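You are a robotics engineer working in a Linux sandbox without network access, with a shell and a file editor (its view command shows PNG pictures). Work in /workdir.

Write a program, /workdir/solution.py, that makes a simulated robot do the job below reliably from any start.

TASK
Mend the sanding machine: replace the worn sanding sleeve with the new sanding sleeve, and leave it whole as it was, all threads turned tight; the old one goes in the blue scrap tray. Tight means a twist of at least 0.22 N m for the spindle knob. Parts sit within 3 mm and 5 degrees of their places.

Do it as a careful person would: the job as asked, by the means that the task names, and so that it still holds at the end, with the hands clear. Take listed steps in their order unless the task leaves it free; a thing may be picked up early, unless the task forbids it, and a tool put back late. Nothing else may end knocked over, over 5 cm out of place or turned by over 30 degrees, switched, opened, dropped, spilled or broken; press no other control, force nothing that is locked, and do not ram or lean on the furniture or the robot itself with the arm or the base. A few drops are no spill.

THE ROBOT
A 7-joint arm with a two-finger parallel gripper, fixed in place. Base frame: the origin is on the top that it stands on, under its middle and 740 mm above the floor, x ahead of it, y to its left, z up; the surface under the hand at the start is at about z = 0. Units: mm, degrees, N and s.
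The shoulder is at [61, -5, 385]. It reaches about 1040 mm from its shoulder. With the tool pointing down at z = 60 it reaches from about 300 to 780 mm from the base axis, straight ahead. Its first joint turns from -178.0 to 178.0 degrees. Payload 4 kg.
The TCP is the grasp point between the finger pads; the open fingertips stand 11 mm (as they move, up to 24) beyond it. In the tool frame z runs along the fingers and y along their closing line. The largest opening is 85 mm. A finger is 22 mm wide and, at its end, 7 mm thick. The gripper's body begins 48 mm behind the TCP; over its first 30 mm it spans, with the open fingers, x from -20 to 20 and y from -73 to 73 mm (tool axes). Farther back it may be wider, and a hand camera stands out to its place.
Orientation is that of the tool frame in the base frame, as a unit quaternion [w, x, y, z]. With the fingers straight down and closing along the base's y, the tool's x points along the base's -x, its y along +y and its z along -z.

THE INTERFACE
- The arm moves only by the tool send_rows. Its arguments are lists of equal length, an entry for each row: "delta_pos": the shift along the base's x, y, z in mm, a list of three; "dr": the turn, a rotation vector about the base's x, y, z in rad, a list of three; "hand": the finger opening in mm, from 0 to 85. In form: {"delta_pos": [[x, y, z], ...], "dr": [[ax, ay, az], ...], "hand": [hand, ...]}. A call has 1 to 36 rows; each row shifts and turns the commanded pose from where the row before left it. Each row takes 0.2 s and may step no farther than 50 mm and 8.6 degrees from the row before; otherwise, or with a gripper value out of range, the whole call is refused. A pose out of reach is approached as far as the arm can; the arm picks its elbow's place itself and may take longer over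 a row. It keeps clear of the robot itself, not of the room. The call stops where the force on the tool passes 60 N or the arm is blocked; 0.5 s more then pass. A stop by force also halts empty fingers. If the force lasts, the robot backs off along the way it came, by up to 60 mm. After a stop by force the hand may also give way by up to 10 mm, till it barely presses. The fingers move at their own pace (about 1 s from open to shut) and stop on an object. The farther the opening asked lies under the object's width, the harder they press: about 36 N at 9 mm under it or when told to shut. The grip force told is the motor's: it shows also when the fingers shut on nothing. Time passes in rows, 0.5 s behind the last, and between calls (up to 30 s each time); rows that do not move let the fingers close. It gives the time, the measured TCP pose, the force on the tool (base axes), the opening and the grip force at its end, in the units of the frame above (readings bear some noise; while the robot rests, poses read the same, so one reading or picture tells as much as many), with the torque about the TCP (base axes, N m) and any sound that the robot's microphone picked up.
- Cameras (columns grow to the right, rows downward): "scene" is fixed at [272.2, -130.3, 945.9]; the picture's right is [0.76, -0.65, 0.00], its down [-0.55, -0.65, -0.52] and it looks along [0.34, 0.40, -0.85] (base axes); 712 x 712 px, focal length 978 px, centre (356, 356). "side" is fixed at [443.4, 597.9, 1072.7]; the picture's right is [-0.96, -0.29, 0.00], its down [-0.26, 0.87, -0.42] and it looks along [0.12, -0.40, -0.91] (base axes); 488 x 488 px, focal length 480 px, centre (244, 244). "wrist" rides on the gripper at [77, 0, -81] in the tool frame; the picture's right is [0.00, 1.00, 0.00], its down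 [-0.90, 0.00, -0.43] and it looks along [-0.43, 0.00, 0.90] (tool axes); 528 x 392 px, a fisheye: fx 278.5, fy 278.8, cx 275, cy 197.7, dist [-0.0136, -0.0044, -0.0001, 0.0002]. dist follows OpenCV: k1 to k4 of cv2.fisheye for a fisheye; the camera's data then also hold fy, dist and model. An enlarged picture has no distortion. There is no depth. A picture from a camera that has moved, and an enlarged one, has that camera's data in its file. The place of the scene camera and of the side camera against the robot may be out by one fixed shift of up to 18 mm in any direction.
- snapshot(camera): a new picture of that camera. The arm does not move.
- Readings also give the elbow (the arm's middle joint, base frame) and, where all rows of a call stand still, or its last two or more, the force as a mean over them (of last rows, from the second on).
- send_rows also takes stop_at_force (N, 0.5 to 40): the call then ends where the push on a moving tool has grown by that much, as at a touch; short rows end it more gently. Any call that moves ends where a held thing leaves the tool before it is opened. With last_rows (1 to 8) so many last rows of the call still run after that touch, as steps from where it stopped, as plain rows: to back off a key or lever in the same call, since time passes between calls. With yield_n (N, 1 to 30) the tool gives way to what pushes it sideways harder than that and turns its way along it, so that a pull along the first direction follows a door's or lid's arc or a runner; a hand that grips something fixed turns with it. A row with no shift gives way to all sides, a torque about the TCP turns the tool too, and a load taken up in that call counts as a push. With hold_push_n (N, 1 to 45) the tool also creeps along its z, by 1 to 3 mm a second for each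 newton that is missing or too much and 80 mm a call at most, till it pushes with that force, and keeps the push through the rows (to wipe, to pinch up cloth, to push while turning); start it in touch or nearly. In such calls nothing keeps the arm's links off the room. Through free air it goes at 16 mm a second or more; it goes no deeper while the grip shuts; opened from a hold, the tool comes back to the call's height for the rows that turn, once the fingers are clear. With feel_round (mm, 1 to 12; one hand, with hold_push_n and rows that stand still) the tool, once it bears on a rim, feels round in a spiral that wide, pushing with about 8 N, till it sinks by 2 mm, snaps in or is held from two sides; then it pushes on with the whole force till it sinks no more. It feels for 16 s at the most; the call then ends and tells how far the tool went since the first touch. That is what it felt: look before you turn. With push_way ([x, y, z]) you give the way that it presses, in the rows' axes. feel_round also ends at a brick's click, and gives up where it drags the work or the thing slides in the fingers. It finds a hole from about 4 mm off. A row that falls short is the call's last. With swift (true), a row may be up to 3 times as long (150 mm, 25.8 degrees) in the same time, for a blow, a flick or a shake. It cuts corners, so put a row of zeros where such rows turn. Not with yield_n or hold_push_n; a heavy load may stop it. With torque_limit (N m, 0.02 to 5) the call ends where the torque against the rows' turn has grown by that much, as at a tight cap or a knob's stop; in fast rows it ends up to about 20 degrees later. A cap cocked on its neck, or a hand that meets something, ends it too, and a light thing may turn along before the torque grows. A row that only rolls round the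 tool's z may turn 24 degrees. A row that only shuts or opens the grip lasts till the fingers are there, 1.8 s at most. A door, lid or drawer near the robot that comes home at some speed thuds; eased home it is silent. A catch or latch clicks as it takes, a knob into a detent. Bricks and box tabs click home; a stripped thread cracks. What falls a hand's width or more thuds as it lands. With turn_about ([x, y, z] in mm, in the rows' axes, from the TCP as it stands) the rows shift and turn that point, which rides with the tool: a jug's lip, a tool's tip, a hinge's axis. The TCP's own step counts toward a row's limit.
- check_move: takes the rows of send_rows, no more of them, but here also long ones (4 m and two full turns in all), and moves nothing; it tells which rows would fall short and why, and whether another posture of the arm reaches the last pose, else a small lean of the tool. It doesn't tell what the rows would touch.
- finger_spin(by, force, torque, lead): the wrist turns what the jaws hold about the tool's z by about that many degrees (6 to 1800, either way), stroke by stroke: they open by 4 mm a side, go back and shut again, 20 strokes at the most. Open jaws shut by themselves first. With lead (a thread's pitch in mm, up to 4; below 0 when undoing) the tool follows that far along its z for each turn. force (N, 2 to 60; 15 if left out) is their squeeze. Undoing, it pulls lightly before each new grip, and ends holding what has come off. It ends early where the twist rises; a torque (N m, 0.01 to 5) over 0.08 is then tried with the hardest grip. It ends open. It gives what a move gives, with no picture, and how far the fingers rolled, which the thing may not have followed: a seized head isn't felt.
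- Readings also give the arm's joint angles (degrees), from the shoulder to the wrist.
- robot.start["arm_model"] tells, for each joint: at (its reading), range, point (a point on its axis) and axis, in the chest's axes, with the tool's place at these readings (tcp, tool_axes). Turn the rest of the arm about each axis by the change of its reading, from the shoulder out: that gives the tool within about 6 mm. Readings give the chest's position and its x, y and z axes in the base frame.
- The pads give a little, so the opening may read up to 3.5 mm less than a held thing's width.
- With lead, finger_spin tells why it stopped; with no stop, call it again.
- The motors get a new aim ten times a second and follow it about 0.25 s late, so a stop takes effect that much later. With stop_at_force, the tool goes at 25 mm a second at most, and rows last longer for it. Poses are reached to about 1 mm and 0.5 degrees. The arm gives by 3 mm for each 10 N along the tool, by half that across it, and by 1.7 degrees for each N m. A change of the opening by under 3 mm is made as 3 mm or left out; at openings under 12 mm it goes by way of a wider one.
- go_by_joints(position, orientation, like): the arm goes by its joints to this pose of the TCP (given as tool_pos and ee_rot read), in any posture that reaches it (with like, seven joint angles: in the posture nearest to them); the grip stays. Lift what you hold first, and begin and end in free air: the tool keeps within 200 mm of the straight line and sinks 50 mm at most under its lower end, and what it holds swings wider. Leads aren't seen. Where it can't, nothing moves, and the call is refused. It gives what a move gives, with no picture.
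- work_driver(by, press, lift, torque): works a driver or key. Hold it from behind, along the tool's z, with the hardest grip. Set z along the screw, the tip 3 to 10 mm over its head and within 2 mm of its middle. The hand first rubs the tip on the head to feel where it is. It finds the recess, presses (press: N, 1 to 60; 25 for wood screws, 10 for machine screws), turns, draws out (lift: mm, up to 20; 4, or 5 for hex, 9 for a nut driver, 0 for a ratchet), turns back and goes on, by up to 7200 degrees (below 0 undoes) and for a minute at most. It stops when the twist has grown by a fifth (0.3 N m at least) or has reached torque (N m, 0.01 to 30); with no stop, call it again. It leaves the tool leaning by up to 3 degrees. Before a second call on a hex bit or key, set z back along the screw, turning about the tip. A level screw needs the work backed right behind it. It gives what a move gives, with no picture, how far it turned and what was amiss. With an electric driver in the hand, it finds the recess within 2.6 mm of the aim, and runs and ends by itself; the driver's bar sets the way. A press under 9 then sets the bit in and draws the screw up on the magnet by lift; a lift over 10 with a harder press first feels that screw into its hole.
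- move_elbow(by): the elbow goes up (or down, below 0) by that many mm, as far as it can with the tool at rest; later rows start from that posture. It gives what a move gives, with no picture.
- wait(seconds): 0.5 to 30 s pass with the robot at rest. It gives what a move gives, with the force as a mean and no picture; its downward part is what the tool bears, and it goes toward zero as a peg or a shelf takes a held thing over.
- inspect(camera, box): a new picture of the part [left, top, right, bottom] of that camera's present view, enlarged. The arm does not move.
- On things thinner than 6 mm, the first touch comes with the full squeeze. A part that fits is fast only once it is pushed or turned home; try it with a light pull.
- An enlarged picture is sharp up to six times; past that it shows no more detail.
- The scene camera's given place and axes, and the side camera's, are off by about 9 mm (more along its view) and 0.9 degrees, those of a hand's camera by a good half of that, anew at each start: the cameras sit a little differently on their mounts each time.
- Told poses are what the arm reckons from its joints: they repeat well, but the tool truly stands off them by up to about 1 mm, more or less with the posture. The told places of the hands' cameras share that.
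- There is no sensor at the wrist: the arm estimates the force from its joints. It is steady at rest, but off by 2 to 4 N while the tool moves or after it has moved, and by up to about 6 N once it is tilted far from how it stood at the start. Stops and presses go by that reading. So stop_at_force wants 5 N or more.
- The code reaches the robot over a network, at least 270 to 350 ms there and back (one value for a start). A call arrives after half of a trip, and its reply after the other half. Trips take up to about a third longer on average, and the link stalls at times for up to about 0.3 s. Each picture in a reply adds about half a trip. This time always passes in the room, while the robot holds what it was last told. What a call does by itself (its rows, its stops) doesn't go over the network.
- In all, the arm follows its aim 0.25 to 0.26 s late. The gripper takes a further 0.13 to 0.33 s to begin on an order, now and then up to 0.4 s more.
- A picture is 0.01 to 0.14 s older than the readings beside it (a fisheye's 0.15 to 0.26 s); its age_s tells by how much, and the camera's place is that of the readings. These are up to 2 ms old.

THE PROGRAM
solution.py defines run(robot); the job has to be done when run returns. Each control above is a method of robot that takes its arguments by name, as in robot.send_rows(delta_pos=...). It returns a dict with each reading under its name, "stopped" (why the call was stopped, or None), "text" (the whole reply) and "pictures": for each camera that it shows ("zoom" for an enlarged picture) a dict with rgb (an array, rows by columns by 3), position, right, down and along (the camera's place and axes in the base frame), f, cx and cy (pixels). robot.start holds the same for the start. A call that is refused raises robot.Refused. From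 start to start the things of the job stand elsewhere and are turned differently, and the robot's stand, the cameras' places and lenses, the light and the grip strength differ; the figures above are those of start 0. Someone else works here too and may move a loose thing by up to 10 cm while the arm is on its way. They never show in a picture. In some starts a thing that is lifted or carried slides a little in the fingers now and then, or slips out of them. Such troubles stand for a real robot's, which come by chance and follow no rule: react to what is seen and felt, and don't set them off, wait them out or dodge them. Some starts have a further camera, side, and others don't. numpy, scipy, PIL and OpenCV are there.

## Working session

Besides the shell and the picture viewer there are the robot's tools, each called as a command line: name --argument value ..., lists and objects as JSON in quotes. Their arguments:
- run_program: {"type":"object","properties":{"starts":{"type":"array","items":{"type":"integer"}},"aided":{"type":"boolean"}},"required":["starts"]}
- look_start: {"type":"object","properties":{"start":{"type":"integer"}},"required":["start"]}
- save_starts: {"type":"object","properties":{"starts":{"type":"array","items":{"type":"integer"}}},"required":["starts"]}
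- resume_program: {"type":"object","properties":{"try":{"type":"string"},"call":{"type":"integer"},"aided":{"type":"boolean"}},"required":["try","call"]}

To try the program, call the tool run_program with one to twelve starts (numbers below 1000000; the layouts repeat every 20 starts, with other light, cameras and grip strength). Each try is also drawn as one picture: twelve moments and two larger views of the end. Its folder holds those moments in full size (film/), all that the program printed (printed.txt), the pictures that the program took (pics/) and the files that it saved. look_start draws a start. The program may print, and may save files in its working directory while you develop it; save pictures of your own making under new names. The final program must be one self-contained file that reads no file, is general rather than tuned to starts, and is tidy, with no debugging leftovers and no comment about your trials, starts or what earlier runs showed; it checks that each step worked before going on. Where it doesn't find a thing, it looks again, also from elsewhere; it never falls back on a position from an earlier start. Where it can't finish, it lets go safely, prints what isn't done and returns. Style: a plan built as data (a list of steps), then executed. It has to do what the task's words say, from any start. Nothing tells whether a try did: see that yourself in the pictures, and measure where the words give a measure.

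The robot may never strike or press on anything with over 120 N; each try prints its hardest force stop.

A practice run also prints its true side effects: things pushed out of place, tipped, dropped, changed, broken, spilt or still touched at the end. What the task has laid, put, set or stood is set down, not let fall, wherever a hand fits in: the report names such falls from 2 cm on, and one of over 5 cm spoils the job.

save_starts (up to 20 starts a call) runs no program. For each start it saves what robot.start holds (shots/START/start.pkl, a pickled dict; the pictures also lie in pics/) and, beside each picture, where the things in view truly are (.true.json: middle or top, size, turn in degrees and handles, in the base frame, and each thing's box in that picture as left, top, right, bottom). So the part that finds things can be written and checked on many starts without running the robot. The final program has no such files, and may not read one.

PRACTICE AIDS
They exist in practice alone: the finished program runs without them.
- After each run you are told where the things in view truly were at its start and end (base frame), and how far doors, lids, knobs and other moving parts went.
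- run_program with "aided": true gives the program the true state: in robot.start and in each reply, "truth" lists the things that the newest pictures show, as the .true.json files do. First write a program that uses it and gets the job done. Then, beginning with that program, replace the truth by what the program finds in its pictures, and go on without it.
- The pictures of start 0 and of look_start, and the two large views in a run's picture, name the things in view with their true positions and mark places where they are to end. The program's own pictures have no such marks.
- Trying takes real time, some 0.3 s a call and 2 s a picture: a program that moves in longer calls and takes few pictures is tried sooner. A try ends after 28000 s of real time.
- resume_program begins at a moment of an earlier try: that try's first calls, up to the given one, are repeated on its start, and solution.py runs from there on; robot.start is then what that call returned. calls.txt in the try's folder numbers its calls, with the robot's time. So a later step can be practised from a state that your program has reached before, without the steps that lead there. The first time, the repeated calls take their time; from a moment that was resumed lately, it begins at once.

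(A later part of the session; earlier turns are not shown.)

run_program --starts '[53]' --aided true

```text
start 53: the program ran to its end; ended at 214 s after 136 calls; force stops 0; side effects: none; picture: runs/020_start53/film.png
truly, at the start (base frame, mm): new sanding sleeve middle [397.0, 120.0, 38.0], turned -23.0 degrees; clamping washer middle [629.0, 163.0, 170.0], turned -135.0 degrees; spindle knob middle [629.0, 163.0, 187.0], turned -135.0 degrees; worn sanding sleeve middle [629.0, 163.0, 124.0], turned -135.0 degrees; bobbin scrap top [679.0, 411.0, 4.0], turned -140.0 degrees
truly, at the end (base frame, mm): rubber drum middle [629.0, 163.0, 125.0], turned -135.0 degrees; new sanding sleeve middle [397.0, 120.0, 38.0], turned -23.0 degrees; clamping washer middle [629.0, 163.0, 170.0], turned -135.0 degrees; spindle knob middle [629.0, 163.0, 187.0], turned -135.0 degrees; worn sanding sleeve middle [629.0, 163.0, 124.0], turned -135.0 degrees; bobbin scrap top [679.0, 411.0, 4.0], turned -140.0 degrees; cabinet door leaflet middle [335.0, -476.0, 133.0], turned -135.0 degrees; long maple rail middle [304.0, -141.0, 9.0], turned -45.0 degrees; long maple rail middle [361.0, -85.0, 9.0], turned -45.0 degrees; walnut cross rail middle [400.0, -25.0, 9.0], turned -45.0 degrees
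```

```bash
cd /workdir && cat runs/020_start53/log.txt
```

```text
650 0 -0.3 -0.3 | 0.5 -0.1 | 0.4 -0.4 | 0.1 0.0 | 0.4 -0.1 | 0.6 -0.0
650 0 -0.1 -0.5 | -0.3 -0.0 | -0.0 -0.4 | -0.1 -0.2 | 0.1 0.4 | -0.7 -0.1
650 0.5 0.5 -0.1 | 0.3 -0.3 | 0.6 -0.6 | -0.2 -0.5 | 0.1 -0.0 | 0.3 0.1
650 0.5 0.3 -0.8 | 0.9 -0.7 | -0.2 0.2 | 0.0 0.1 | 0.0 -0.3 | 0.4 -0.2
650 1.0 0.3 -0.5 | 0.3 -0.6 | 0.3 -0.4 | 0.0 0.5 | -0.4 -0.4 | 0.5 0.1
650 1.0 1.0 -1.0 | 0.8 -0.5 | 0.3 0.1 | -0.7 -0.2 | -0.4 -0.3 | 0.7 0.0
650 settle 0.5 -1.7 | 0.1 -1.6 | 0.2 1.2 | 0.2 0.7 | -0.1 0.6 | 0.2 0.5 | 0.5 0.7
650 settle -0.1 -0.8 | -0.4 -0.7 | 0.3 -0.2 | 0.4 -0.2 | 0.4 -0.2 | 0.6 -0.0 | -0.1 -0.7
560 0 -0.1 0.3 | -0.5 0.1 | 0.1 0.1 | -0.3 0.0 | 0.3 -0.1 | 0.2 -0.2
560 0 -0.1 -0.4 | -0.1 0.5 | 0.1 0.4 | 0.0 0.6 | 0.6 0.4 | -0.2 0.4
560 0.5 -0.2 0.4 | -0.1 -0.5 | 0.5 0.2 | -0.4 0.2 | 0.6 0.1 | -0.3 -0.1
560 0.5 0.7 -0.2 | 0.2 -0.3 | 0.3 -0.4 | -0.3 0.4 | 0.3 0.3 | 0.1 0.0
560 1.0 -0.2 -0.0 | 0.1 0.2 | -0.5 -0.5 | -0.3 0.6 | 0.2 -0.6 | 0.1 0.5
560 1.0 0.3 -0.1 | -0.2 -0.2 | 0.0 -0.4 | 0.1 -0.0 | 0.3 -0.0 | 0.0 -0.2
560 settle 0.5 -0.5 | 0.2 -0.4 | 0.2 -0.4 | 0.5 -1.1 | 0.4 -0.3 | -0.1 0.0 | -0.0 -0.2
560 settle 0.3 0.4 | -0.2 -0.3 | -0.2 -0.3 | 0.0 -0.4 | 0.1 -0.3 | 0.5 -0.2 | 0.4 -0.2
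```

```bash
cd /workdir && cat dev/build.sh && cat dev/hdr.py && cat src/_const.py src/a_geom.py src/b_vision.py
```

```text
#!/bin/bash
cd /workdir
cat dev/hdr.py src/_const.py src/[a-z]_*.py > solution.py
if [ "$1" != final ]; then cat dev/logger.py >> solution.py; fi
if [ -n "$2" ]; then cat "$2" >> solution.py; fi
python3 -c "exec(compile(open('solution.py').read(),'solution.py','exec'))"
from collections import namedtuple

import cv2
import numpy as np
from scipy import ndimage, optimize
from scipy.spatial.transform import Rotation

# The machine and its parts, in mm; heights are above the bench.
TABLE_Z, TABLE_HALF, THROAT_RADIUS = 84.0, 110.0, 42.0
SLEEVE_SEAT, WASHER_SEAT, KNOB_SEAT, THREAD_TIP, THREAD_PITCH = 86.0, 164.0, 176.0, 190.0, 1.25
SLEEVE_RADIUS, SLEEVE_LENGTH = 22.0, 76.0
WASHER_RINGS = ((21.7, 3.7), (12.7, 11.7), (7.6, 11.7))
INSERT_RADIUS, INSERT_HEIGHT, KNOB_MEAN_RADIUS, KNOB_LOBE = 5.75, 21.6, 18.8, 1.7
KNOB_TOP = KNOB_SEAT + INSERT_HEIGHT
TRAY_HALF, TRAY_RIM, TRAY_FLOOR = (63.0, 78.0), 35.0, 4.0

# Twist in N m. The job asks for 0.22; the reading is noisy, so the knob gets a good margin.
SEATING_TWIST, FINAL_TWIST, LEAST_TWIST = 0.30, 0.48, 0.33

# The wrist turns this far to either side of the arm's direction, in degrees.
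SWING = 150.0

# grip: the TCP's height over the part's foot; width: the opening that is read with the part held;
# squeeze and clear: the openings asked for to hold it and to pass round it.
Part = namedtuple("Part", "name height grip width squeeze clear rims")
KNOB = Part("spindle knob", 22.0, 27.0, 35.3, 20.0, 54.0,
            ((5.75, 21.6, -180, 180, 0), (18.8, 20.8, 130, 230, 1.7), (18.8, 8, -35, 35, 1.7)))
WASHER = Part("clamping washer", 12.0, 29.0, 25.0, 10.0, 46.0,
              ((12.7, 11.7, -180, 180, 0), (7.6, 11.7, -180, 180, 0), (21.7, 3.7, -50, 50, 0), (22, 0.3, -50, 50, 0)))
NEW = Part("new sleeve", SLEEVE_LENGTH, 65.0, 42.5, 38.0, 64.0,
           ((20.6, 76, -70, 70, 0), (22, 76, 105, 255, 0), (20.6, 76, 105, 255, 0), (22, 0, -60, 60, 0)))
WORN = NEW._replace(name="worn sleeve")

# Where a part is: the middle of its underside, its own upward axis and, for the knob, a lobe's azimuth.
Place = namedtuple("Place", "foot axis turn", defaults=(None,))


class Setback(Exception):
    """A step did not work out; it may be tried again."""


# ---------------------------------------------------------------- geometry

UP = np.array([0.0, 0.0, 1.0])


def unit(v):
    v = np.asarray(v, float)
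    return v / np.maximum(np.linalg.norm(v, axis=-1, keepdims=True), 1e-9)


def towards(degrees):
    """Level unit vector with this azimuth."""
    a = np.radians(degrees)
    return np.array([np.cos(a), np.sin(a), 0.0])


def azimuth(v):
    return float(np.degrees(np.arctan2(v[1], v[0])))


def wrap(degrees, period=360.0):
    return (degrees + period / 2) % period - period / 2


def at_height(p, z):
    return np.array([p[0], p[1], z], float)


def level_gap(a, b):
    return float(np.hypot(a[0] - b[0], a[1] - b[1]))


def angle_between(a, b):
    return float(np.degrees(np.arccos(np.clip(unit(a) @ unit(b), -1, 1))))


def about_vertical(degrees):
    return Rotation.from_euler("z", degrees, degrees=True)


def attitude(heading, lean=0.0):
    """Fingers down, the camera's side facing `heading`, the fingertips swung that way by `lean`."""
    return about_vertical(heading) * Rotation.from_euler("y", -lean, degrees=True) \
        * Rotation.from_euler("x", 180, degrees=True)


def heading_of(rot):
    return azimuth(np.cross(UP, rot.apply([0, 1, 0])))


def square_to(axis):
    """Two unit vectors square to `axis` and to each other."""
    a = unit(np.cross([0, 1, 0] if abs(axis[1]) < 0.9 else [1, 0, 0], axis))
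    return a, np.cross(axis, a)


def circle(centre, radius, axis=UP, count=72):
    a, b = square_to(axis)
    t = np.linspace(0, 2 * np.pi, count, endpoint=False)[:, None]
    return np.asarray(centre, float) + radius * (np.cos(t) * a + np.sin(t) * b)


class Frame:
    """A position and an orientation."""

    def __init__(self, pos, rot):
        self.pos, self.rot = np.array(pos, float), rot

    def __mul__(self, other):
        return Frame(self.out(other.pos), self.rot * other.rot)

    def inverse(self):
        return Frame(-self.rot.inv().apply(self.pos), self.rot.inv())

    def out(self, points):
        return np.asarray(points, float) @ self.rot.as_matrix().T + self.pos

    def into(self, points):
        return (np.asarray(points, float) - self.pos) @ self.rot.as_matrix()


def camera_frame(picture):
    axes = np.column_stack([picture[k] for k in ("right", "down", "along")])
    return Frame(picture["position"], Rotation.from_matrix(axes))


def tool_frame(reading):
    w, x, y, z = reading["ee_rot"]
    return Frame(reading["tool_pos"], Rotation.from_quat([x, y, z, w]))


class View:
    """A picture with the place and the lens of its camera."""

    def __init__(self, picture, fix=None):
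        self.rgb = np.asarray(picture["rgb"], np.float32)
        self.told = camera_frame(picture)
        self.frame = self.told * fix if fix else self.told
        self.focal = np.array([picture["f"], picture.get("fy", picture["f"])], float)
        self.middle = np.array([picture["cx"], picture["cy"]], float) - 0.5
        self.fisheye = picture.get("model") == "fisheye"
        self.dist = picture.get("dist")

    def _bend(self, theta):
        return theta * (1 + sum(k * theta ** (2 * i + 2) for i, k in enumerate(self.dist)))

    def project(self, points, frame=None):
        p = (frame or self.frame).into(points)
        if self.fisheye:
            off = np.maximum(np.linalg.norm(p[..., :2], axis=-1, keepdims=True), 1e-9)
            theta = np.minimum(np.arctan2(off, p[..., 2:]), 1.6)
            return self.middle + self.focal * p[..., :2] * self._bend(theta) / off
        return self.middle + self.focal * p[..., :2] / np.maximum(p[..., 2:], 1e-3)

    def rays(self, pixels):
        q = (np.asarray(pixels, float) - self.middle) / self.focal
        if self.fisheye:
            bent = np.maximum(np.linalg.norm(q, axis=-1, keepdims=True), 1e-9)
            theta = bent
            for _ in range(5):
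                theta = theta + bent - self._bend(theta)
            local = np.concatenate([q / bent * np.sin(theta), np.cos(theta)], -1)
        else:
            local = unit(np.concatenate([q, np.ones_like(q[..., :1])], -1))
        return local @ self.frame.rot.as_matrix().T

    def on_level(self, pixels, z):
        """Where the rays of these pixels meet the height z."""
        d = self.rays(pixels)
        return self.frame.pos + d * (z - self.frame.pos[2]) / np.minimum(d[..., 2:], -1e-3)

    def pixels_per_mm(self, point):
        local = self.frame.into(point)
        return self.focal[0] / (np.linalg.norm(local) if self.fisheye else max(local[2], 1.0))

    def shows(self, pixels, margin=2):
        h, w = self.rgb.shape[:2]
        u, v = pixels[..., 0], pixels[..., 1]
        return (u >= margin) & (v >= margin) & (u <= w - 1 - margin) & (v <= h - 1 - margin)

    def sample(self, pixels, image=None):
        image = self.rgb if image is None else image
        flat = np.asarray(pixels, float).reshape(-1, 2)
        where = [flat[:, 1], flat[:, 0]]
        layers = image[..., None] if image.ndim == 2 else image
        values = np.stack([ndimage.map_coordinates(layers[..., c], where, order=1, mode="nearest")
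                           for c in range(layers.shape[2])], -1)
        return values.reshape(pixels.shape[:-1] + image.shape[2:])


# ------------------------------------------------------------------ vision

def balanced(view):
    """The picture with its colour cast taken out, judged by its grey parts."""
    pixels = view.rgb[::3, ::3].reshape(-1, 3) + 1
    level = pixels.mean(1)
    grey = (np.ptp(pixels, axis=1) < 0.3 * level) & (level > 50) & (level < 235)
    if grey.sum() < 200:
        return view.rgb
    return view.rgb / np.median(pixels[grey] / level[grey, None], axis=0).astype(np.float32)


def tint(view, name):
    """How red, blue or brassy each pixel is, whatever its brightness."""
    r, g, b = np.moveaxis(cv2.GaussianBlur(balanced(view), (0, 0), 0.8), -1, 0)
    excess = {"red": r - g - np.maximum(g - b, 0) * 1.5,
              "blue": b - r,
              "brass": np.minimum(r, 1.3 * g) - b}[name]
    return excess / (r + g + b + 25)


def shade(view, blur=0.8):
    """The logarithm of each pixel's brightness."""
    return np.log(cv2.GaussianBlur(view.rgb.mean(2), (0, 0), blur) + 12)


def blobs(mask, least=6):
    """The outlines of a mask's patches, the largest first."""
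    found, _ = cv2.findContours(mask.astype(np.uint8), cv2.RETR_EXTERNAL, cv2.CHAIN_APPROX_NONE)
    found = sorted((c for c in found if cv2.contourArea(c) >= least), key=cv2.contourArea, reverse=True)
    return [c[:, 0].astype(float) for c in found]


def level_grid(centre, half, step):
    ticks = np.arange(-half, half + step / 2, step)
    x, y = np.meshgrid(ticks, ticks, indexing="ij")
    return np.stack([x, y, np.zeros_like(x)], -1) + centre


def seek_edges(view, image, points, outward, reach, sign=0):
    """The strongest edge within `reach` mm of each point along `outward`: pixels and heights of step.

    With sign 1 the image has to rise outwards, with -1 to fall, with 0 either."""
    start = view.project(points)
    across = view.project(points + 0.1 * outward) - start
    span = max(3, int(reach * view.pixels_per_mm(points.mean(0))))
    offsets = np.arange(-span - 2, span + 2.01, 0.5)
    across = unit(across)
    track = start[:, None] + offsets[None, :, None] * across[:, None]
    values = view.sample(track, image)
    rise = values[:, 8:] - values[:, :-8]
    rise = rise * sign if sign else np.abs(rise)
    slope = ndimage.gaussian_filter1d(values, 2.0, axis=1, order=1)[:, 4:-4]
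    slope = slope * sign if sign else np.abs(slope)
    best = np.clip(slope.argmax(1), 1, slope.shape[1] - 2)
    row = np.arange(len(points))
    before, peak, after = (slope[row, best + k] for k in (-1, 0, 1))
    shift = np.clip(0.5 * (after - before) / np.maximum(2 * peak - before - after, 1e-9), -1, 1)
    pixels = start + (offsets[best + 4] + 0.5 * shift)[:, None] * across
    return pixels, np.where(view.shows(pixels, 4), rise[row, best], 0.0)


def off_circle(view, pixels, centre, radius, axis=UP, frame=None):
    """How far outside a circle the pixels lie, in mm within its plane."""
    eye, d = view.frame.pos, view.rays(pixels)
    if frame is not None:
        eye, d = frame.pos, (frame.rot * view.frame.rot.inv()).apply(d)
    hits = eye + d * (((centre - eye) @ axis) / (d @ axis))[:, None]
    return np.linalg.norm(hits - centre, axis=1) - radius


def robust_fit(residuals, start, scale):
    return optimize.least_squares(residuals, start, loss="cauchy", f_scale=scale, max_nfev=60).x


def fit_circle(view, image, centre, radius, sign, step, reaches, axis=UP, free_depth=False):
    """Pulls a circle onto the picture's edges: its centre, its edge pixels and their share of the round."""
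    a, b = square_to(axis)
    basis = np.array([a, b, axis] if free_depth else [a, b])
    centre = np.array(centre, float)
    for reach in reaches:
        points = circle(centre, radius, axis)
        pixels, height = seek_edges(view, image, points, unit(points - centre), reach, sign)
        pixels = pixels[height > step]
        if len(pixels) < 10:
            return centre, pixels, 0.0
        move = robust_fit(lambda m: off_circle(view, pixels, centre + m @ basis, radius, axis),
                          np.zeros(len(basis)), reach / 5)
        centre = centre + move @ basis
    near = np.abs(off_circle(view, pixels, centre, radius, axis)) < max(0.3, 1.2 / view.pixels_per_mm(centre))
    return centre, pixels[near], near.sum() / len(points)


def ring_scores(view, grid):
    """How much each grid point looks like the middle of the dark throat ring in the machine's table."""
    image = shade(view)
    score = np.zeros(grid.shape[:-1])
    for way in circle([0, 0, 0], 1.0, count=20):
        inner, outer = (view.project(grid + r * way) for r in (THROAT_RADIUS - 4, THROAT_RADIUS + 4))
        contrast = view.sample(outer, image) - view.sample(inner, image)
        score += np.clip(contrast, -0.2, 0.4) * view.shows(outer)
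    return score / (20 * 0.4)


def find_machine(view):
    """The foot of the spindle in a wide view: a throat ring with the brass of the knob above it."""
    h, w = view.rgb.shape[:2]
    grid = level_grid(view.on_level(np.array([w / 2, h / 2]), TABLE_Z), 420, 4.0)
    score = ring_scores(view, grid)
    brass, dark = tint(view, "brass"), shade(view)
    best, best_score = None, 0.0
    for i, j in np.argwhere((score == ndimage.maximum_filter(score, 9)) & (score > 0.45)):
        near = level_grid(at_height(grid[i, j], KNOB_TOP), 9, 1.0).reshape(-1, 3)
        gold = view.sample(view.project(near), brass)
        top = near[gold.argmax()]
        knob = np.median(view.sample(view.project(circle(top, 13)), dark))
        table = np.median(view.sample(view.project(circle(grid[i, j], 60)), dark))
        if gold.max() > 0.07 and table - knob > 0.25 and score[i, j] + gold.max() > best_score:
            best, best_score = grid[i, j], score[i, j] + gold.max()
    return best


def find_throat(view, guess, within):
    """The throat ring's centre and edge pixels, or None."""
    grid = level_grid(at_height(guess, TABLE_Z), within, 1.5).reshape(-1, 3)
    start = grid[ring_scores(view, grid).argmax()]
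    centre, pixels, share = fit_circle(view, shade(view), start, THROAT_RADIUS, 1, 0.12, (4, 1.5), UP, True)
    return (centre, pixels) if share > 0.35 else None


def find_inserts(view, z, axis=UP, free_depth=False):
    """The brass inserts at about this height: each one's centre and edge pixels."""
    brass, dark = tint(view, "brass"), shade(view)
    found = []
    for outline in blobs(cv2.morphologyEx((brass > 0.17).astype(np.uint8), cv2.MORPH_CLOSE, np.ones((3, 3))))[:12]:
        hull = cv2.convexHull(outline.astype(np.float32))[:, 0]
        middle, radius = cv2.minEnclosingCircle(view.on_level(hull, z)[:, :2].astype(np.float32))
        if not 0.65 * INSERT_RADIUS < radius < 1.5 * INSERT_RADIUS:
            continue
        start = at_height(middle, z)
        if free_depth:
            start = view.frame.pos + (start - view.frame.pos) * INSERT_RADIUS / radius
        centre, pixels, share = fit_circle(view, view.rgb[..., 0] - view.rgb[..., 2], start, INSERT_RADIUS,
                                           -1, 12, (1.2, 0.6), axis, free_depth)
        around = view.project(circle(centre, 12, axis))
        if share > 0.6 and np.median(view.sample(around, brass)) < 0.08 \
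                and np.median(view.sample(around, dark)) < np.log(150):
            found.append((centre, pixels))
    return found


def knob_outline(top, turn, inset=0.0, count=120):
    angle = np.linspace(0, 2 * np.pi, count, endpoint=False)
    radius = KNOB_MEAN_RADIUS + KNOB_LOBE * np.cos(6 * (angle - np.radians(turn))) - inset
    return top + radius[:, None] * np.column_stack([np.cos(angle), np.sin(angle), np.zeros(count)])


def knob_turn(view, top):
    """The azimuth of one of the six lobes of an upright knob."""
    image = shade(view)
    turns = np.arange(0, 60, 0.5)
    scores = []
    for turn in turns:
        inner, outer = (view.sample(view.project(knob_outline(top - 1.5 * UP, turn, inset)), image)
                        for inset in (0.9, -0.9))
        scores.append(np.clip(np.abs(outer - inner), 0, 0.4).mean())
    return float(turns[ndimage.gaussian_filter1d(np.array(scores), 4, mode="wrap").argmax()])


def table_turn(view, spindle):
    """The azimuth of one side of the machine's square table."""
    image = shade(view)
    along = np.linspace(-80, 80, 33)[:, None]
    turns = np.arange(0, 90, 0.5)
    scores = np.zeros(len(turns))
    for i, turn in enumerate(turns):
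        for side in turn + np.arange(0, 360, 90):
            edge = at_height(spindle, TABLE_Z) + TABLE_HALF * towards(side) + along * towards(side + 90)
            inner, outer = (view.sample(view.project(edge + d * towards(side)), image) for d in (-3, 3))
            scores[i] += np.clip(np.abs(inner - outer), 0, 0.2).mean()
    return float(turns[ndimage.gaussian_filter1d(scores, 2, mode="wrap").argmax()])


def calibrate(sightings, spindle):
    """Solves for the hand camera's mounting error and the spindle's place.

    Each sighting is a view with the edge pixels of the throat ring and of the knob's insert."""
    def unpack(x):
        return Frame(x[:3], Rotation.from_rotvec(x[3:6], degrees=True)), np.array([x[6], x[7], x[8]])

    def residuals(x):
        fix, foot = unpack(x)
        out = [x[:3] / 5, x[3:6] / 0.7, [x[8] / 1.0], x[9:] / 0.25]
        for (view, throat, insert), slack in zip(sightings, x[9:].reshape(-1, 3)):
            frame = view.told * fix
            frame.pos += slack
            for pixels, z, radius in ((throat, TABLE_Z, THROAT_RADIUS), (insert, KNOB_TOP, INSERT_RADIUS)):
                off = off_circle(view, pixels, foot + z * UP, radius, frame=frame)
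                out.append(off / (0.04 * np.sqrt(len(pixels))))
        return np.concatenate(out)

    start = np.zeros(9 + 3 * len(sightings))
    start[6:8] = spindle[:2]
    x = optimize.least_squares(residuals, start, loss="soft_l1", f_scale=2.0).x
    return *unpack(x), float(np.abs(x[9:]).max())
```

```bash
cd /workdir && cat src/c_shapes.py src/d_arm.py
```

```text
def outside_hull(view, pixels, points):
    """How far the pixels lie outside the outline of a convex body with these corner points, in mm."""
    middle = points.mean(0) - view.frame.pos
    look = unit(middle)
    across = np.array(square_to(look)).T
    flat = [(d @ across) / (d @ look)[:, None] for d in (view.rays(pixels), points - view.frame.pos)]
    corners = flat[1][cv2.convexHull(flat[1].astype(np.float32), returnPoints=False)[:, 0]]
    normals = unit((np.roll(corners, -1, 0) - corners) @ [[0, -1], [1, 0]])
    blur = (1.4 if view.fisheye else 0.8) / view.focal[0]
    return ((flat[0] @ normals.T - (corners * normals).sum(1)).max(1) + blur) * np.linalg.norm(middle)


def fit_outline(view, pixels, body, start, scales, prior=None):
    """Fits body(x), a convex body, to an outline that may be partly hidden.

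    Gives x and the share of the outline that it explains."""
    pixels = pixels[view.shows(pixels, 3)]
    pixels = pixels[::max(1, len(pixels) // 200)]
    x = start = np.array(start, float)
    if len(pixels) < 12:
        return x, 0.0
    for scale in scales:
        def residuals(x):
            off = outside_hull(view, pixels, body(x)) / scale
            soft = np.where(off > 0, np.sqrt(2 * np.sqrt(1 + off ** 2) - 2), -np.sqrt(np.log1p(off ** 2) + 1e-12))
            return soft if prior is None else np.concatenate([soft, (x - start) / prior])
        x = optimize.least_squares(residuals, x, max_nfev=30).x
    return x, float(np.mean(np.abs(outside_hull(view, pixels, body(x))) < 2 * scales[-1]))


def tube(middle, axis):
    return np.vstack([circle(middle + end * SLEEVE_LENGTH / 2 * axis, SLEEVE_RADIUS, axis, 48) for end in (-1, 1)])


def red_outlines(view):
    red = tint(view, "red") > 0.11
    return blobs(cv2.morphologyEx(red.astype(np.uint8), cv2.MORPH_CLOSE, np.ones((3, 3))), 40)


def fit_resting_sleeve(view, outline, floors):
    """The sleeve that this outline shows, standing or lying on one of the floors: middle, axis and fit."""
    centre = (outline.min(0) + outline.max(0)) / 2
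    fine = max(0.35, 0.7 / view.pixels_per_mm(view.on_level(centre, SLEEVE_RADIUS)))
    fits = []
    for floor in floors:
        z = floor + SLEEVE_LENGTH / 2
        x, share = fit_outline(view, outline, lambda x: tube(at_height(x, z), UP),
                               view.on_level(centre, z)[:2], (3, fine))
        fits.append((at_height(x, z), UP, share))
    if max(share for *_, share in fits) < 0.85:
        for floor in floors:
            z = floor + SLEEVE_RADIUS
            flat = view.on_level(outline, z)[:, :2]
            turn = azimuth(np.linalg.svd(flat - flat.mean(0), full_matrices=False)[2][0])
            x, share = fit_outline(view, outline, lambda x: tube(at_height(x, z), towards(x[2])),
                                   [*view.on_level(centre, z)[:2], turn], (3, fine))
            fits.append((at_height(x, z), towards(x[2]), share - 0.05))
    return max(fits, key=lambda fit: fit[2])


def tray_corners(middle, turn):
    round_off = 10.0
    u, v = (np.array(TRAY_HALF) - round_off)[:, None] * [towards(turn), towards(turn + 90)]
    return np.vstack([circle(at_height(middle + i * u + j * v, z), round_off, count=12)
                      for i in (-1, 1) for j in (-1, 1) for z in (0, TRAY_RIM)])


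def blue_outlines(view):
    blue = (tint(view, "blue") > 0.13).astype(np.uint8)
    return blobs(cv2.morphologyEx(blue, cv2.MORPH_OPEN, np.ones((3, 3))), 60)


def find_tray(view):
    """The blue tray's middle and turn, or None."""
    outlines = blue_outlines(view)
    if not outlines:
        return None
    first = view.on_level(outlines[0], TRAY_RIM).mean(0)
    outline = np.vstack([o for o in outlines if level_gap(view.on_level(o, TRAY_RIM).mean(0), first) < 150])
    middle, size, turn = cv2.minAreaRect(view.on_level(outline, TRAY_RIM)[:, :2].astype(np.float32))
    if max(size) < 110 or min(size) < 60 or max(size) > 260:
        return None
    x, share = max((fit_outline(view, outline, lambda x: tray_corners(at_height(x, 0), x[2]),
                                [*middle, turn + quarter], (5, 2)) for quarter in (0, 90)), key=lambda f: f[1])
    return (at_height(x, 0), x[2]) if share > 0.35 else None


def ring_evidence(view, feet, rings, axis=UP, count=24):
    """How plainly the picture shows rings (radius, height) about an axis through each of the feet."""
    blur = max(0.7, 0.4 * view.pixels_per_mm(feet.reshape(-1, 3).mean(0)))
    image = np.log(cv2.GaussianBlur(view.rgb, (0, 0), blur) + 12)
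    image = image.mean(2) + 2.0 * (image[..., 2] - image[..., 0])
    gx, gy = (cv2.Sobel(image, cv2.CV_32F, *order) * blur / 3 for order in ((1, 0), (0, 1)))
    slopes = np.dstack([gx, gy])
    score = np.zeros(feet.shape[:-1])
    for radius, height in rings:
        for way in circle([0, 0, 0], 1.0, axis, count):
            point = feet + height * axis + radius * way
            pixels = view.project(point)
            tangent = unit(view.project(point + 0.1 * np.cross(axis, way)) - pixels)
            slope = view.sample(pixels, slopes)
            along = np.abs((slope * tangent).sum(-1))
            across = np.abs(slope[..., 0] * tangent[..., 1] - slope[..., 1] * tangent[..., 0])
            score += np.clip((across - 1.5 * along) / 0.1, -0.3, 1) * view.shows(pixels)
    return score / (len(rings) * count)


def find_washer(view, guess, within, rings=WASHER_RINGS):
    """The middle of the washer's underside at the height of the guess, and the evidence for it."""
    foot, score = np.array(guess, float), 0.0
    for half, step in ((within, 1.0), (1.2, 0.2)):
        grid = level_grid(foot, half, step).reshape(-1, 3)
        scores = ring_evidence(view, grid, rings, count=24 if step > 0.5 else 60)
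        foot, score = grid[scores.argmax()], float(scores.max())
    return foot, score


class Edges:
    """Rates how plainly a picture shows edges along given curves."""

    def __init__(self, view, near, blur):
        blur = max(0.7, blur * view.pixels_per_mm(near))
        image, level = (cv2.GaussianBlur(view.rgb, (0, 0), k * blur) for k in (1, 5))
        self.view = view
        self.slopes = [cv2.Sobel(image, cv2.CV_32F, *order) * blur / (3 * level + 60) for order in ((1, 0), (0, 1))]

    def rate(self, points, tangents):
        """The evidence, up to 1, for each curve. The last axis but one runs along the curves."""
        pixels = self.view.project(points)
        way = unit(self.view.project(points + 0.1 * tangents) - pixels).reshape(-1, points.shape[-2], 2)
        where = pixels.reshape(way.shape).astype(np.float32)
        gx, gy = (np.concatenate([cv2.remap(slope, where[i:i + 30000], None, cv2.INTER_LINEAR)
                                  for i in range(0, len(where), 30000)]) for slope in self.slopes)
        across = np.linalg.norm(gx * way[..., 1:] - gy * way[..., :1], axis=-1)
        along = np.linalg.norm(gx * way[..., :1] + gy * way[..., 1:], axis=-1)
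        excess = across - 1.5 * along
        return np.maximum(excess / (np.abs(excess) + 0.12), -0.2).mean(-1).reshape(points.shape[:-2])


def rim_points(rims):
    """Points and tangents on rims (radius, height, first and last azimuth, lobe), in the part's own frame."""
    def curve(shift):
        pieces = []
        for radius, height, first, last, lobe in rims:
            t = np.radians(np.linspace(first, last, 24, endpoint=False) + (last - first) / 48) + shift
            r = radius + lobe * np.cos(6 * t)
            pieces.append(np.column_stack([r * np.cos(t), r * np.sin(t), np.full(len(t), height)]))
        return np.vstack(pieces)
    return curve(0), unit(curve(1e-3) - curve(0))


def fit_held(view, rims, tool, in_hand):
    """Finds a held part by its rims, near the place `in_hand` in the tool's frame: its place there and the evidence."""
    points, tangents = rim_points(rims)
    side = unit(np.cross(in_hand.axis, [1, 0, 0]))
    own = np.column_stack([np.cross(side, in_hand.axis), side, in_hand.axis])
    pivot = np.array([0, 0, rims[0][1]])
    start = in_hand.foot + own @ pivot
    ray = unit(start - tool.into(view.frame.pos))
    basis = np.array([np.cross([0, 1, 0], ray), [0, 1, 0], ray])

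    def poses(x):
        turn = Rotation.from_rotvec(np.column_stack([x[:, 4], x[:, 3], 0 * x[:, 3]]), degrees=True).as_matrix() @ own
        return start + x[:, :3] @ basis - turn @ pivot, turn

    def rate(edges, x):
        feet, turn = poses(x)
        turn = np.swapaxes(tool.rot.as_matrix() @ turn, 1, 2)
        return edges.rate(tool.out(feet)[:, None] + points @ turn, tangents @ turn) - 2e-4 * np.abs(x).sum(1)

    grid = np.array(np.meshgrid(np.arange(-12, 12.1, 0.75), (-0.8, 0, 0.8), np.arange(-12, 12.1, 4),
                                np.arange(-20, 20.1, 4), 0)).reshape(5, -1).T
    coarse, fine = (Edges(view, tool.out(start), blur) for blur in (0.5, 0.15))
    steps = np.vstack([np.zeros(5), np.diag([0.3, 0.3, 1.5, 1.5, 0.7])])
    fits = []
    for x in grid[np.argsort(-rate(coarse, grid))[:4]]:
        for edges in (coarse, fine):
            best = optimize.minimize(lambda x: -rate(edges, x[None])[0], x, method="Nelder-Mead",
                                     options={"initial_simplex": x + steps, "xatol": 0.03, "fatol": 1e-3})
            x = best.x
        fits.append(best)
    best = min(fits, key=lambda fit: fit.fun)
    feet, turn = poses(best.x[None])
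    return Place(feet[0], turn[0][:, 2]), float(-best.fun)


# --------------------------------------------------------------------- arm

def reach_margin(pos, rot):
    """How far, in mm, the wrist stays inside the shell that the elbow can span."""
    wrist = pos - 310 * rot.apply(UP)
    span = np.hypot(np.hypot(wrist[0], wrist[1]) - 61, wrist[2] - 385)
    return min(span - 255, 722 - span)


def swing_of(pos, rot):
    return wrap(heading_of(rot) - azimuth(pos))


def lean_of(axis):
    """The lean that makes this axis, given in the tool's frame, stand upright."""
    return float(np.degrees(np.arctan2(axis[0], -axis[2])))


def hand_points(opening):
    """Points on the outside of the hand, in the tool's frame."""
    half = opening / 2
    boxes = [((-11, 11), (half, half + 9), (-12, 5, 22)), ((-14, 14), (half, half + 28), (-45, -30, -15)),
             ((-20, 20), (0, 36, 73), (-78, -48)), ((-65, 0, 45), (0, 42), (-150, -85)),
             ((62, 84, 106), (0, 18), (-115, -72)), ((-50, 30, 112), (0, 58), (-200, -150))]
    return np.array([[x, side * y, z] for xs, ys, zs in boxes for x in xs for y in ys for z in zs
                     for side in (-1, 1)], float)


class Arm:
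    """Moves by absolute poses, keeps track of the commanded one and takes hand camera pictures."""

    def __init__(self, robot):
        self.robot = robot
        self.reading = robot.start
        self.aim = tool_frame(robot.start)
        self.asked = 85.0
        self.lens = robot.start["pictures"]["wrist"]
        self.mount = self.aim.inverse() * camera_frame(self.lens)
        self.fix = Frame([0, 0, 0], Rotation.identity())

    @property
    def pos(self):
        return np.array(self.reading["tool_pos"], float)

    @property
    def opening(self):
        return self.reading["opening"]

    @property
    def twist(self):
        return self.reading["moment"][2]

    @property
    def swing(self):
        return swing_of(self.aim.pos, self.aim.rot)

    def follow(self, frames, openings=None, **options):
        """Sends one row for each frame. Tells whether the call was stopped."""
        openings = openings or [self.asked] * len(frames)
        for first in range(0, len(frames), 36):
            path, hands = [self.aim] + frames[first:first + 36], openings[first:first + 36]
            steps = list(zip(path, path[1:]))
            self.reading = self.robot.send_rows(
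                delta_pos=[(b.pos - a.pos).tolist() for a, b in steps],
                dr=[(b.rot * a.rot.inv()).as_rotvec().tolist() for a, b in steps],
                hand=[float(h) for h in hands], **options)
            self.aim, self.asked = path[-1], hands[-1]
            if self.reading["stopped"]:
                self.aim = self._nearest(steps)
                return True
        return False

    def _nearest(self, steps):
        """A stop leaves the commanded pose on the rows' line, as far along as the tool got."""
        tool, options = tool_frame(self.reading), []
        for a, b in steps:
            shift, turn = b.pos - a.pos, (b.rot * a.rot.inv()).as_rotvec()
            way = np.concatenate([shift, 100 * turn])
            got = np.concatenate([tool.pos - a.pos, 100 * (tool.rot * a.rot.inv()).as_rotvec()])
            t = np.clip(got @ way / max(way @ way, 1e-9), 0, 1)
            options.append((np.linalg.norm(got - t * way), Frame(a.pos + t * shift, Rotation.from_rotvec(t * turn) * a.rot)))
        return min(options, key=lambda option: option[0])[1]

    def path(self, pos, rot=None, step=45.0):
        """A straight way to the pose, on which the wrist does not pass through its stop."""
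        start, rot = self.aim, self.aim.rot if rot is None else rot
        turn = swing_of(pos, rot) - swing_of(start.pos, start.rot) + wrap(azimuth(pos) - azimuth(start.pos))
        if abs(wrap(turn)) < 15 and level_gap(pos, start.pos) < 30:
            turn = wrap(turn)
        tilt = (start.rot.inv() * about_vertical(-turn) * rot).as_rotvec()
        count = int(np.ceil(max(np.linalg.norm(pos - start.pos) / step,
                                (abs(turn) + np.degrees(np.linalg.norm(tilt))) / 8.4, 1)))
        return [Frame(start.pos + t * (pos - start.pos),
                      about_vertical(t * turn) * start.rot * Rotation.from_rotvec(t * tilt))
                for t in np.arange(1, count + 1) / count]

    def move(self, pos, rot=None, opening=None, step=45.0):
        """A move through free air."""
        frames = self.path(pos, rot, step)
        stopped = self.follow(frames, None if opening is None else [opening] * len(frames))
        if stopped or np.linalg.norm(self.pos - pos) > 12:
            raise Setback(f"the arm did not get to its pose ({self.reading['stopped'] or 'out of reach'})")

    def shift(self, by, step=45.0):
        return self.follow(self.path(self.aim.pos + by, step=step))

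    def rise_to(self, z, step=45.0):
        if self.aim.pos[2] < z - 1:
            self.move(at_height(self.aim.pos, z), step=step)

    def feel(self, by, force=7.0, step=2.0):
        """A slow shift that ends at a touch. Tells whether there was one."""
        return self.follow(self.path(self.aim.pos + by, step=step), stop_at_force=force)

    def settle(self, pos, within=0.5, weights=(1, 1, 1)):
        """Takes out what friction leaves between the commanded and the measured position."""
        for _ in range(4):
            error = (pos - self.pos) * weights
            size = np.linalg.norm(error)
            if size < within:
                break
            self.shift(error * max(0.5, 1 - 0.6 / size))

    def rolled(self, degrees, rise=0.0, start=None):
        """Frames that roll the hand about the vertical."""
        start, count = start or self.aim, max(1, int(np.ceil(abs(degrees) / 23.5)))
        return [Frame(start.pos + t * rise * UP, about_vertical(t * degrees) * start.rot)
                for t in np.arange(1, count + 1) / count]

    def grip(self, opening):
        self.follow([self.aim], [opening])

    def jump(self, pos, rot):
        """Goes by the joints, into the posture with the elbow up and the wrist in mid range."""
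        x, y, z, w = rot.as_quat().tolist()
        try:
            self.reading = self.robot.go_by_joints(position=pos.tolist(), orientation=[w, x, y, z],
                                                   like=[azimuth(pos), 10, 0, 95, 0, 55, 0])
        except self.robot.Refused:
            self.move(pos, rot)
            return
        self.aim = tool_frame(self.reading) if self.reading["stopped"] else Frame(pos, rot)

    def look(self, points=None, margin=10):
        """The hand camera's view, enlarged on the given points if there are any."""
        if points is not None:
            whole = View(self.lens)
            pixels = whole.project(points, tool_frame(self.reading) * self.mount * self.fix)
            size = np.array(whole.rgb.shape[1::-1])
            half = float(np.clip(np.ptp(pixels, axis=0).max() / 2 + margin, 44, size.min() / 2))
            middle = np.clip((pixels.min(0) + pixels.max(0)) / 2, half, size - half)
            box = [int(v) for v in (*(middle - half), *(middle + half))]
            return View(self.robot.inspect(camera="wrist", box=box)["pictures"]["zoom"], self.fix)
        return View(self.robot.snapshot(camera="wrist")["pictures"]["wrist"], self.fix)

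    def tool_in(self, view):
        """The tool's frame when this hand camera picture was taken."""
        return view.told * self.mount.inverse()
```

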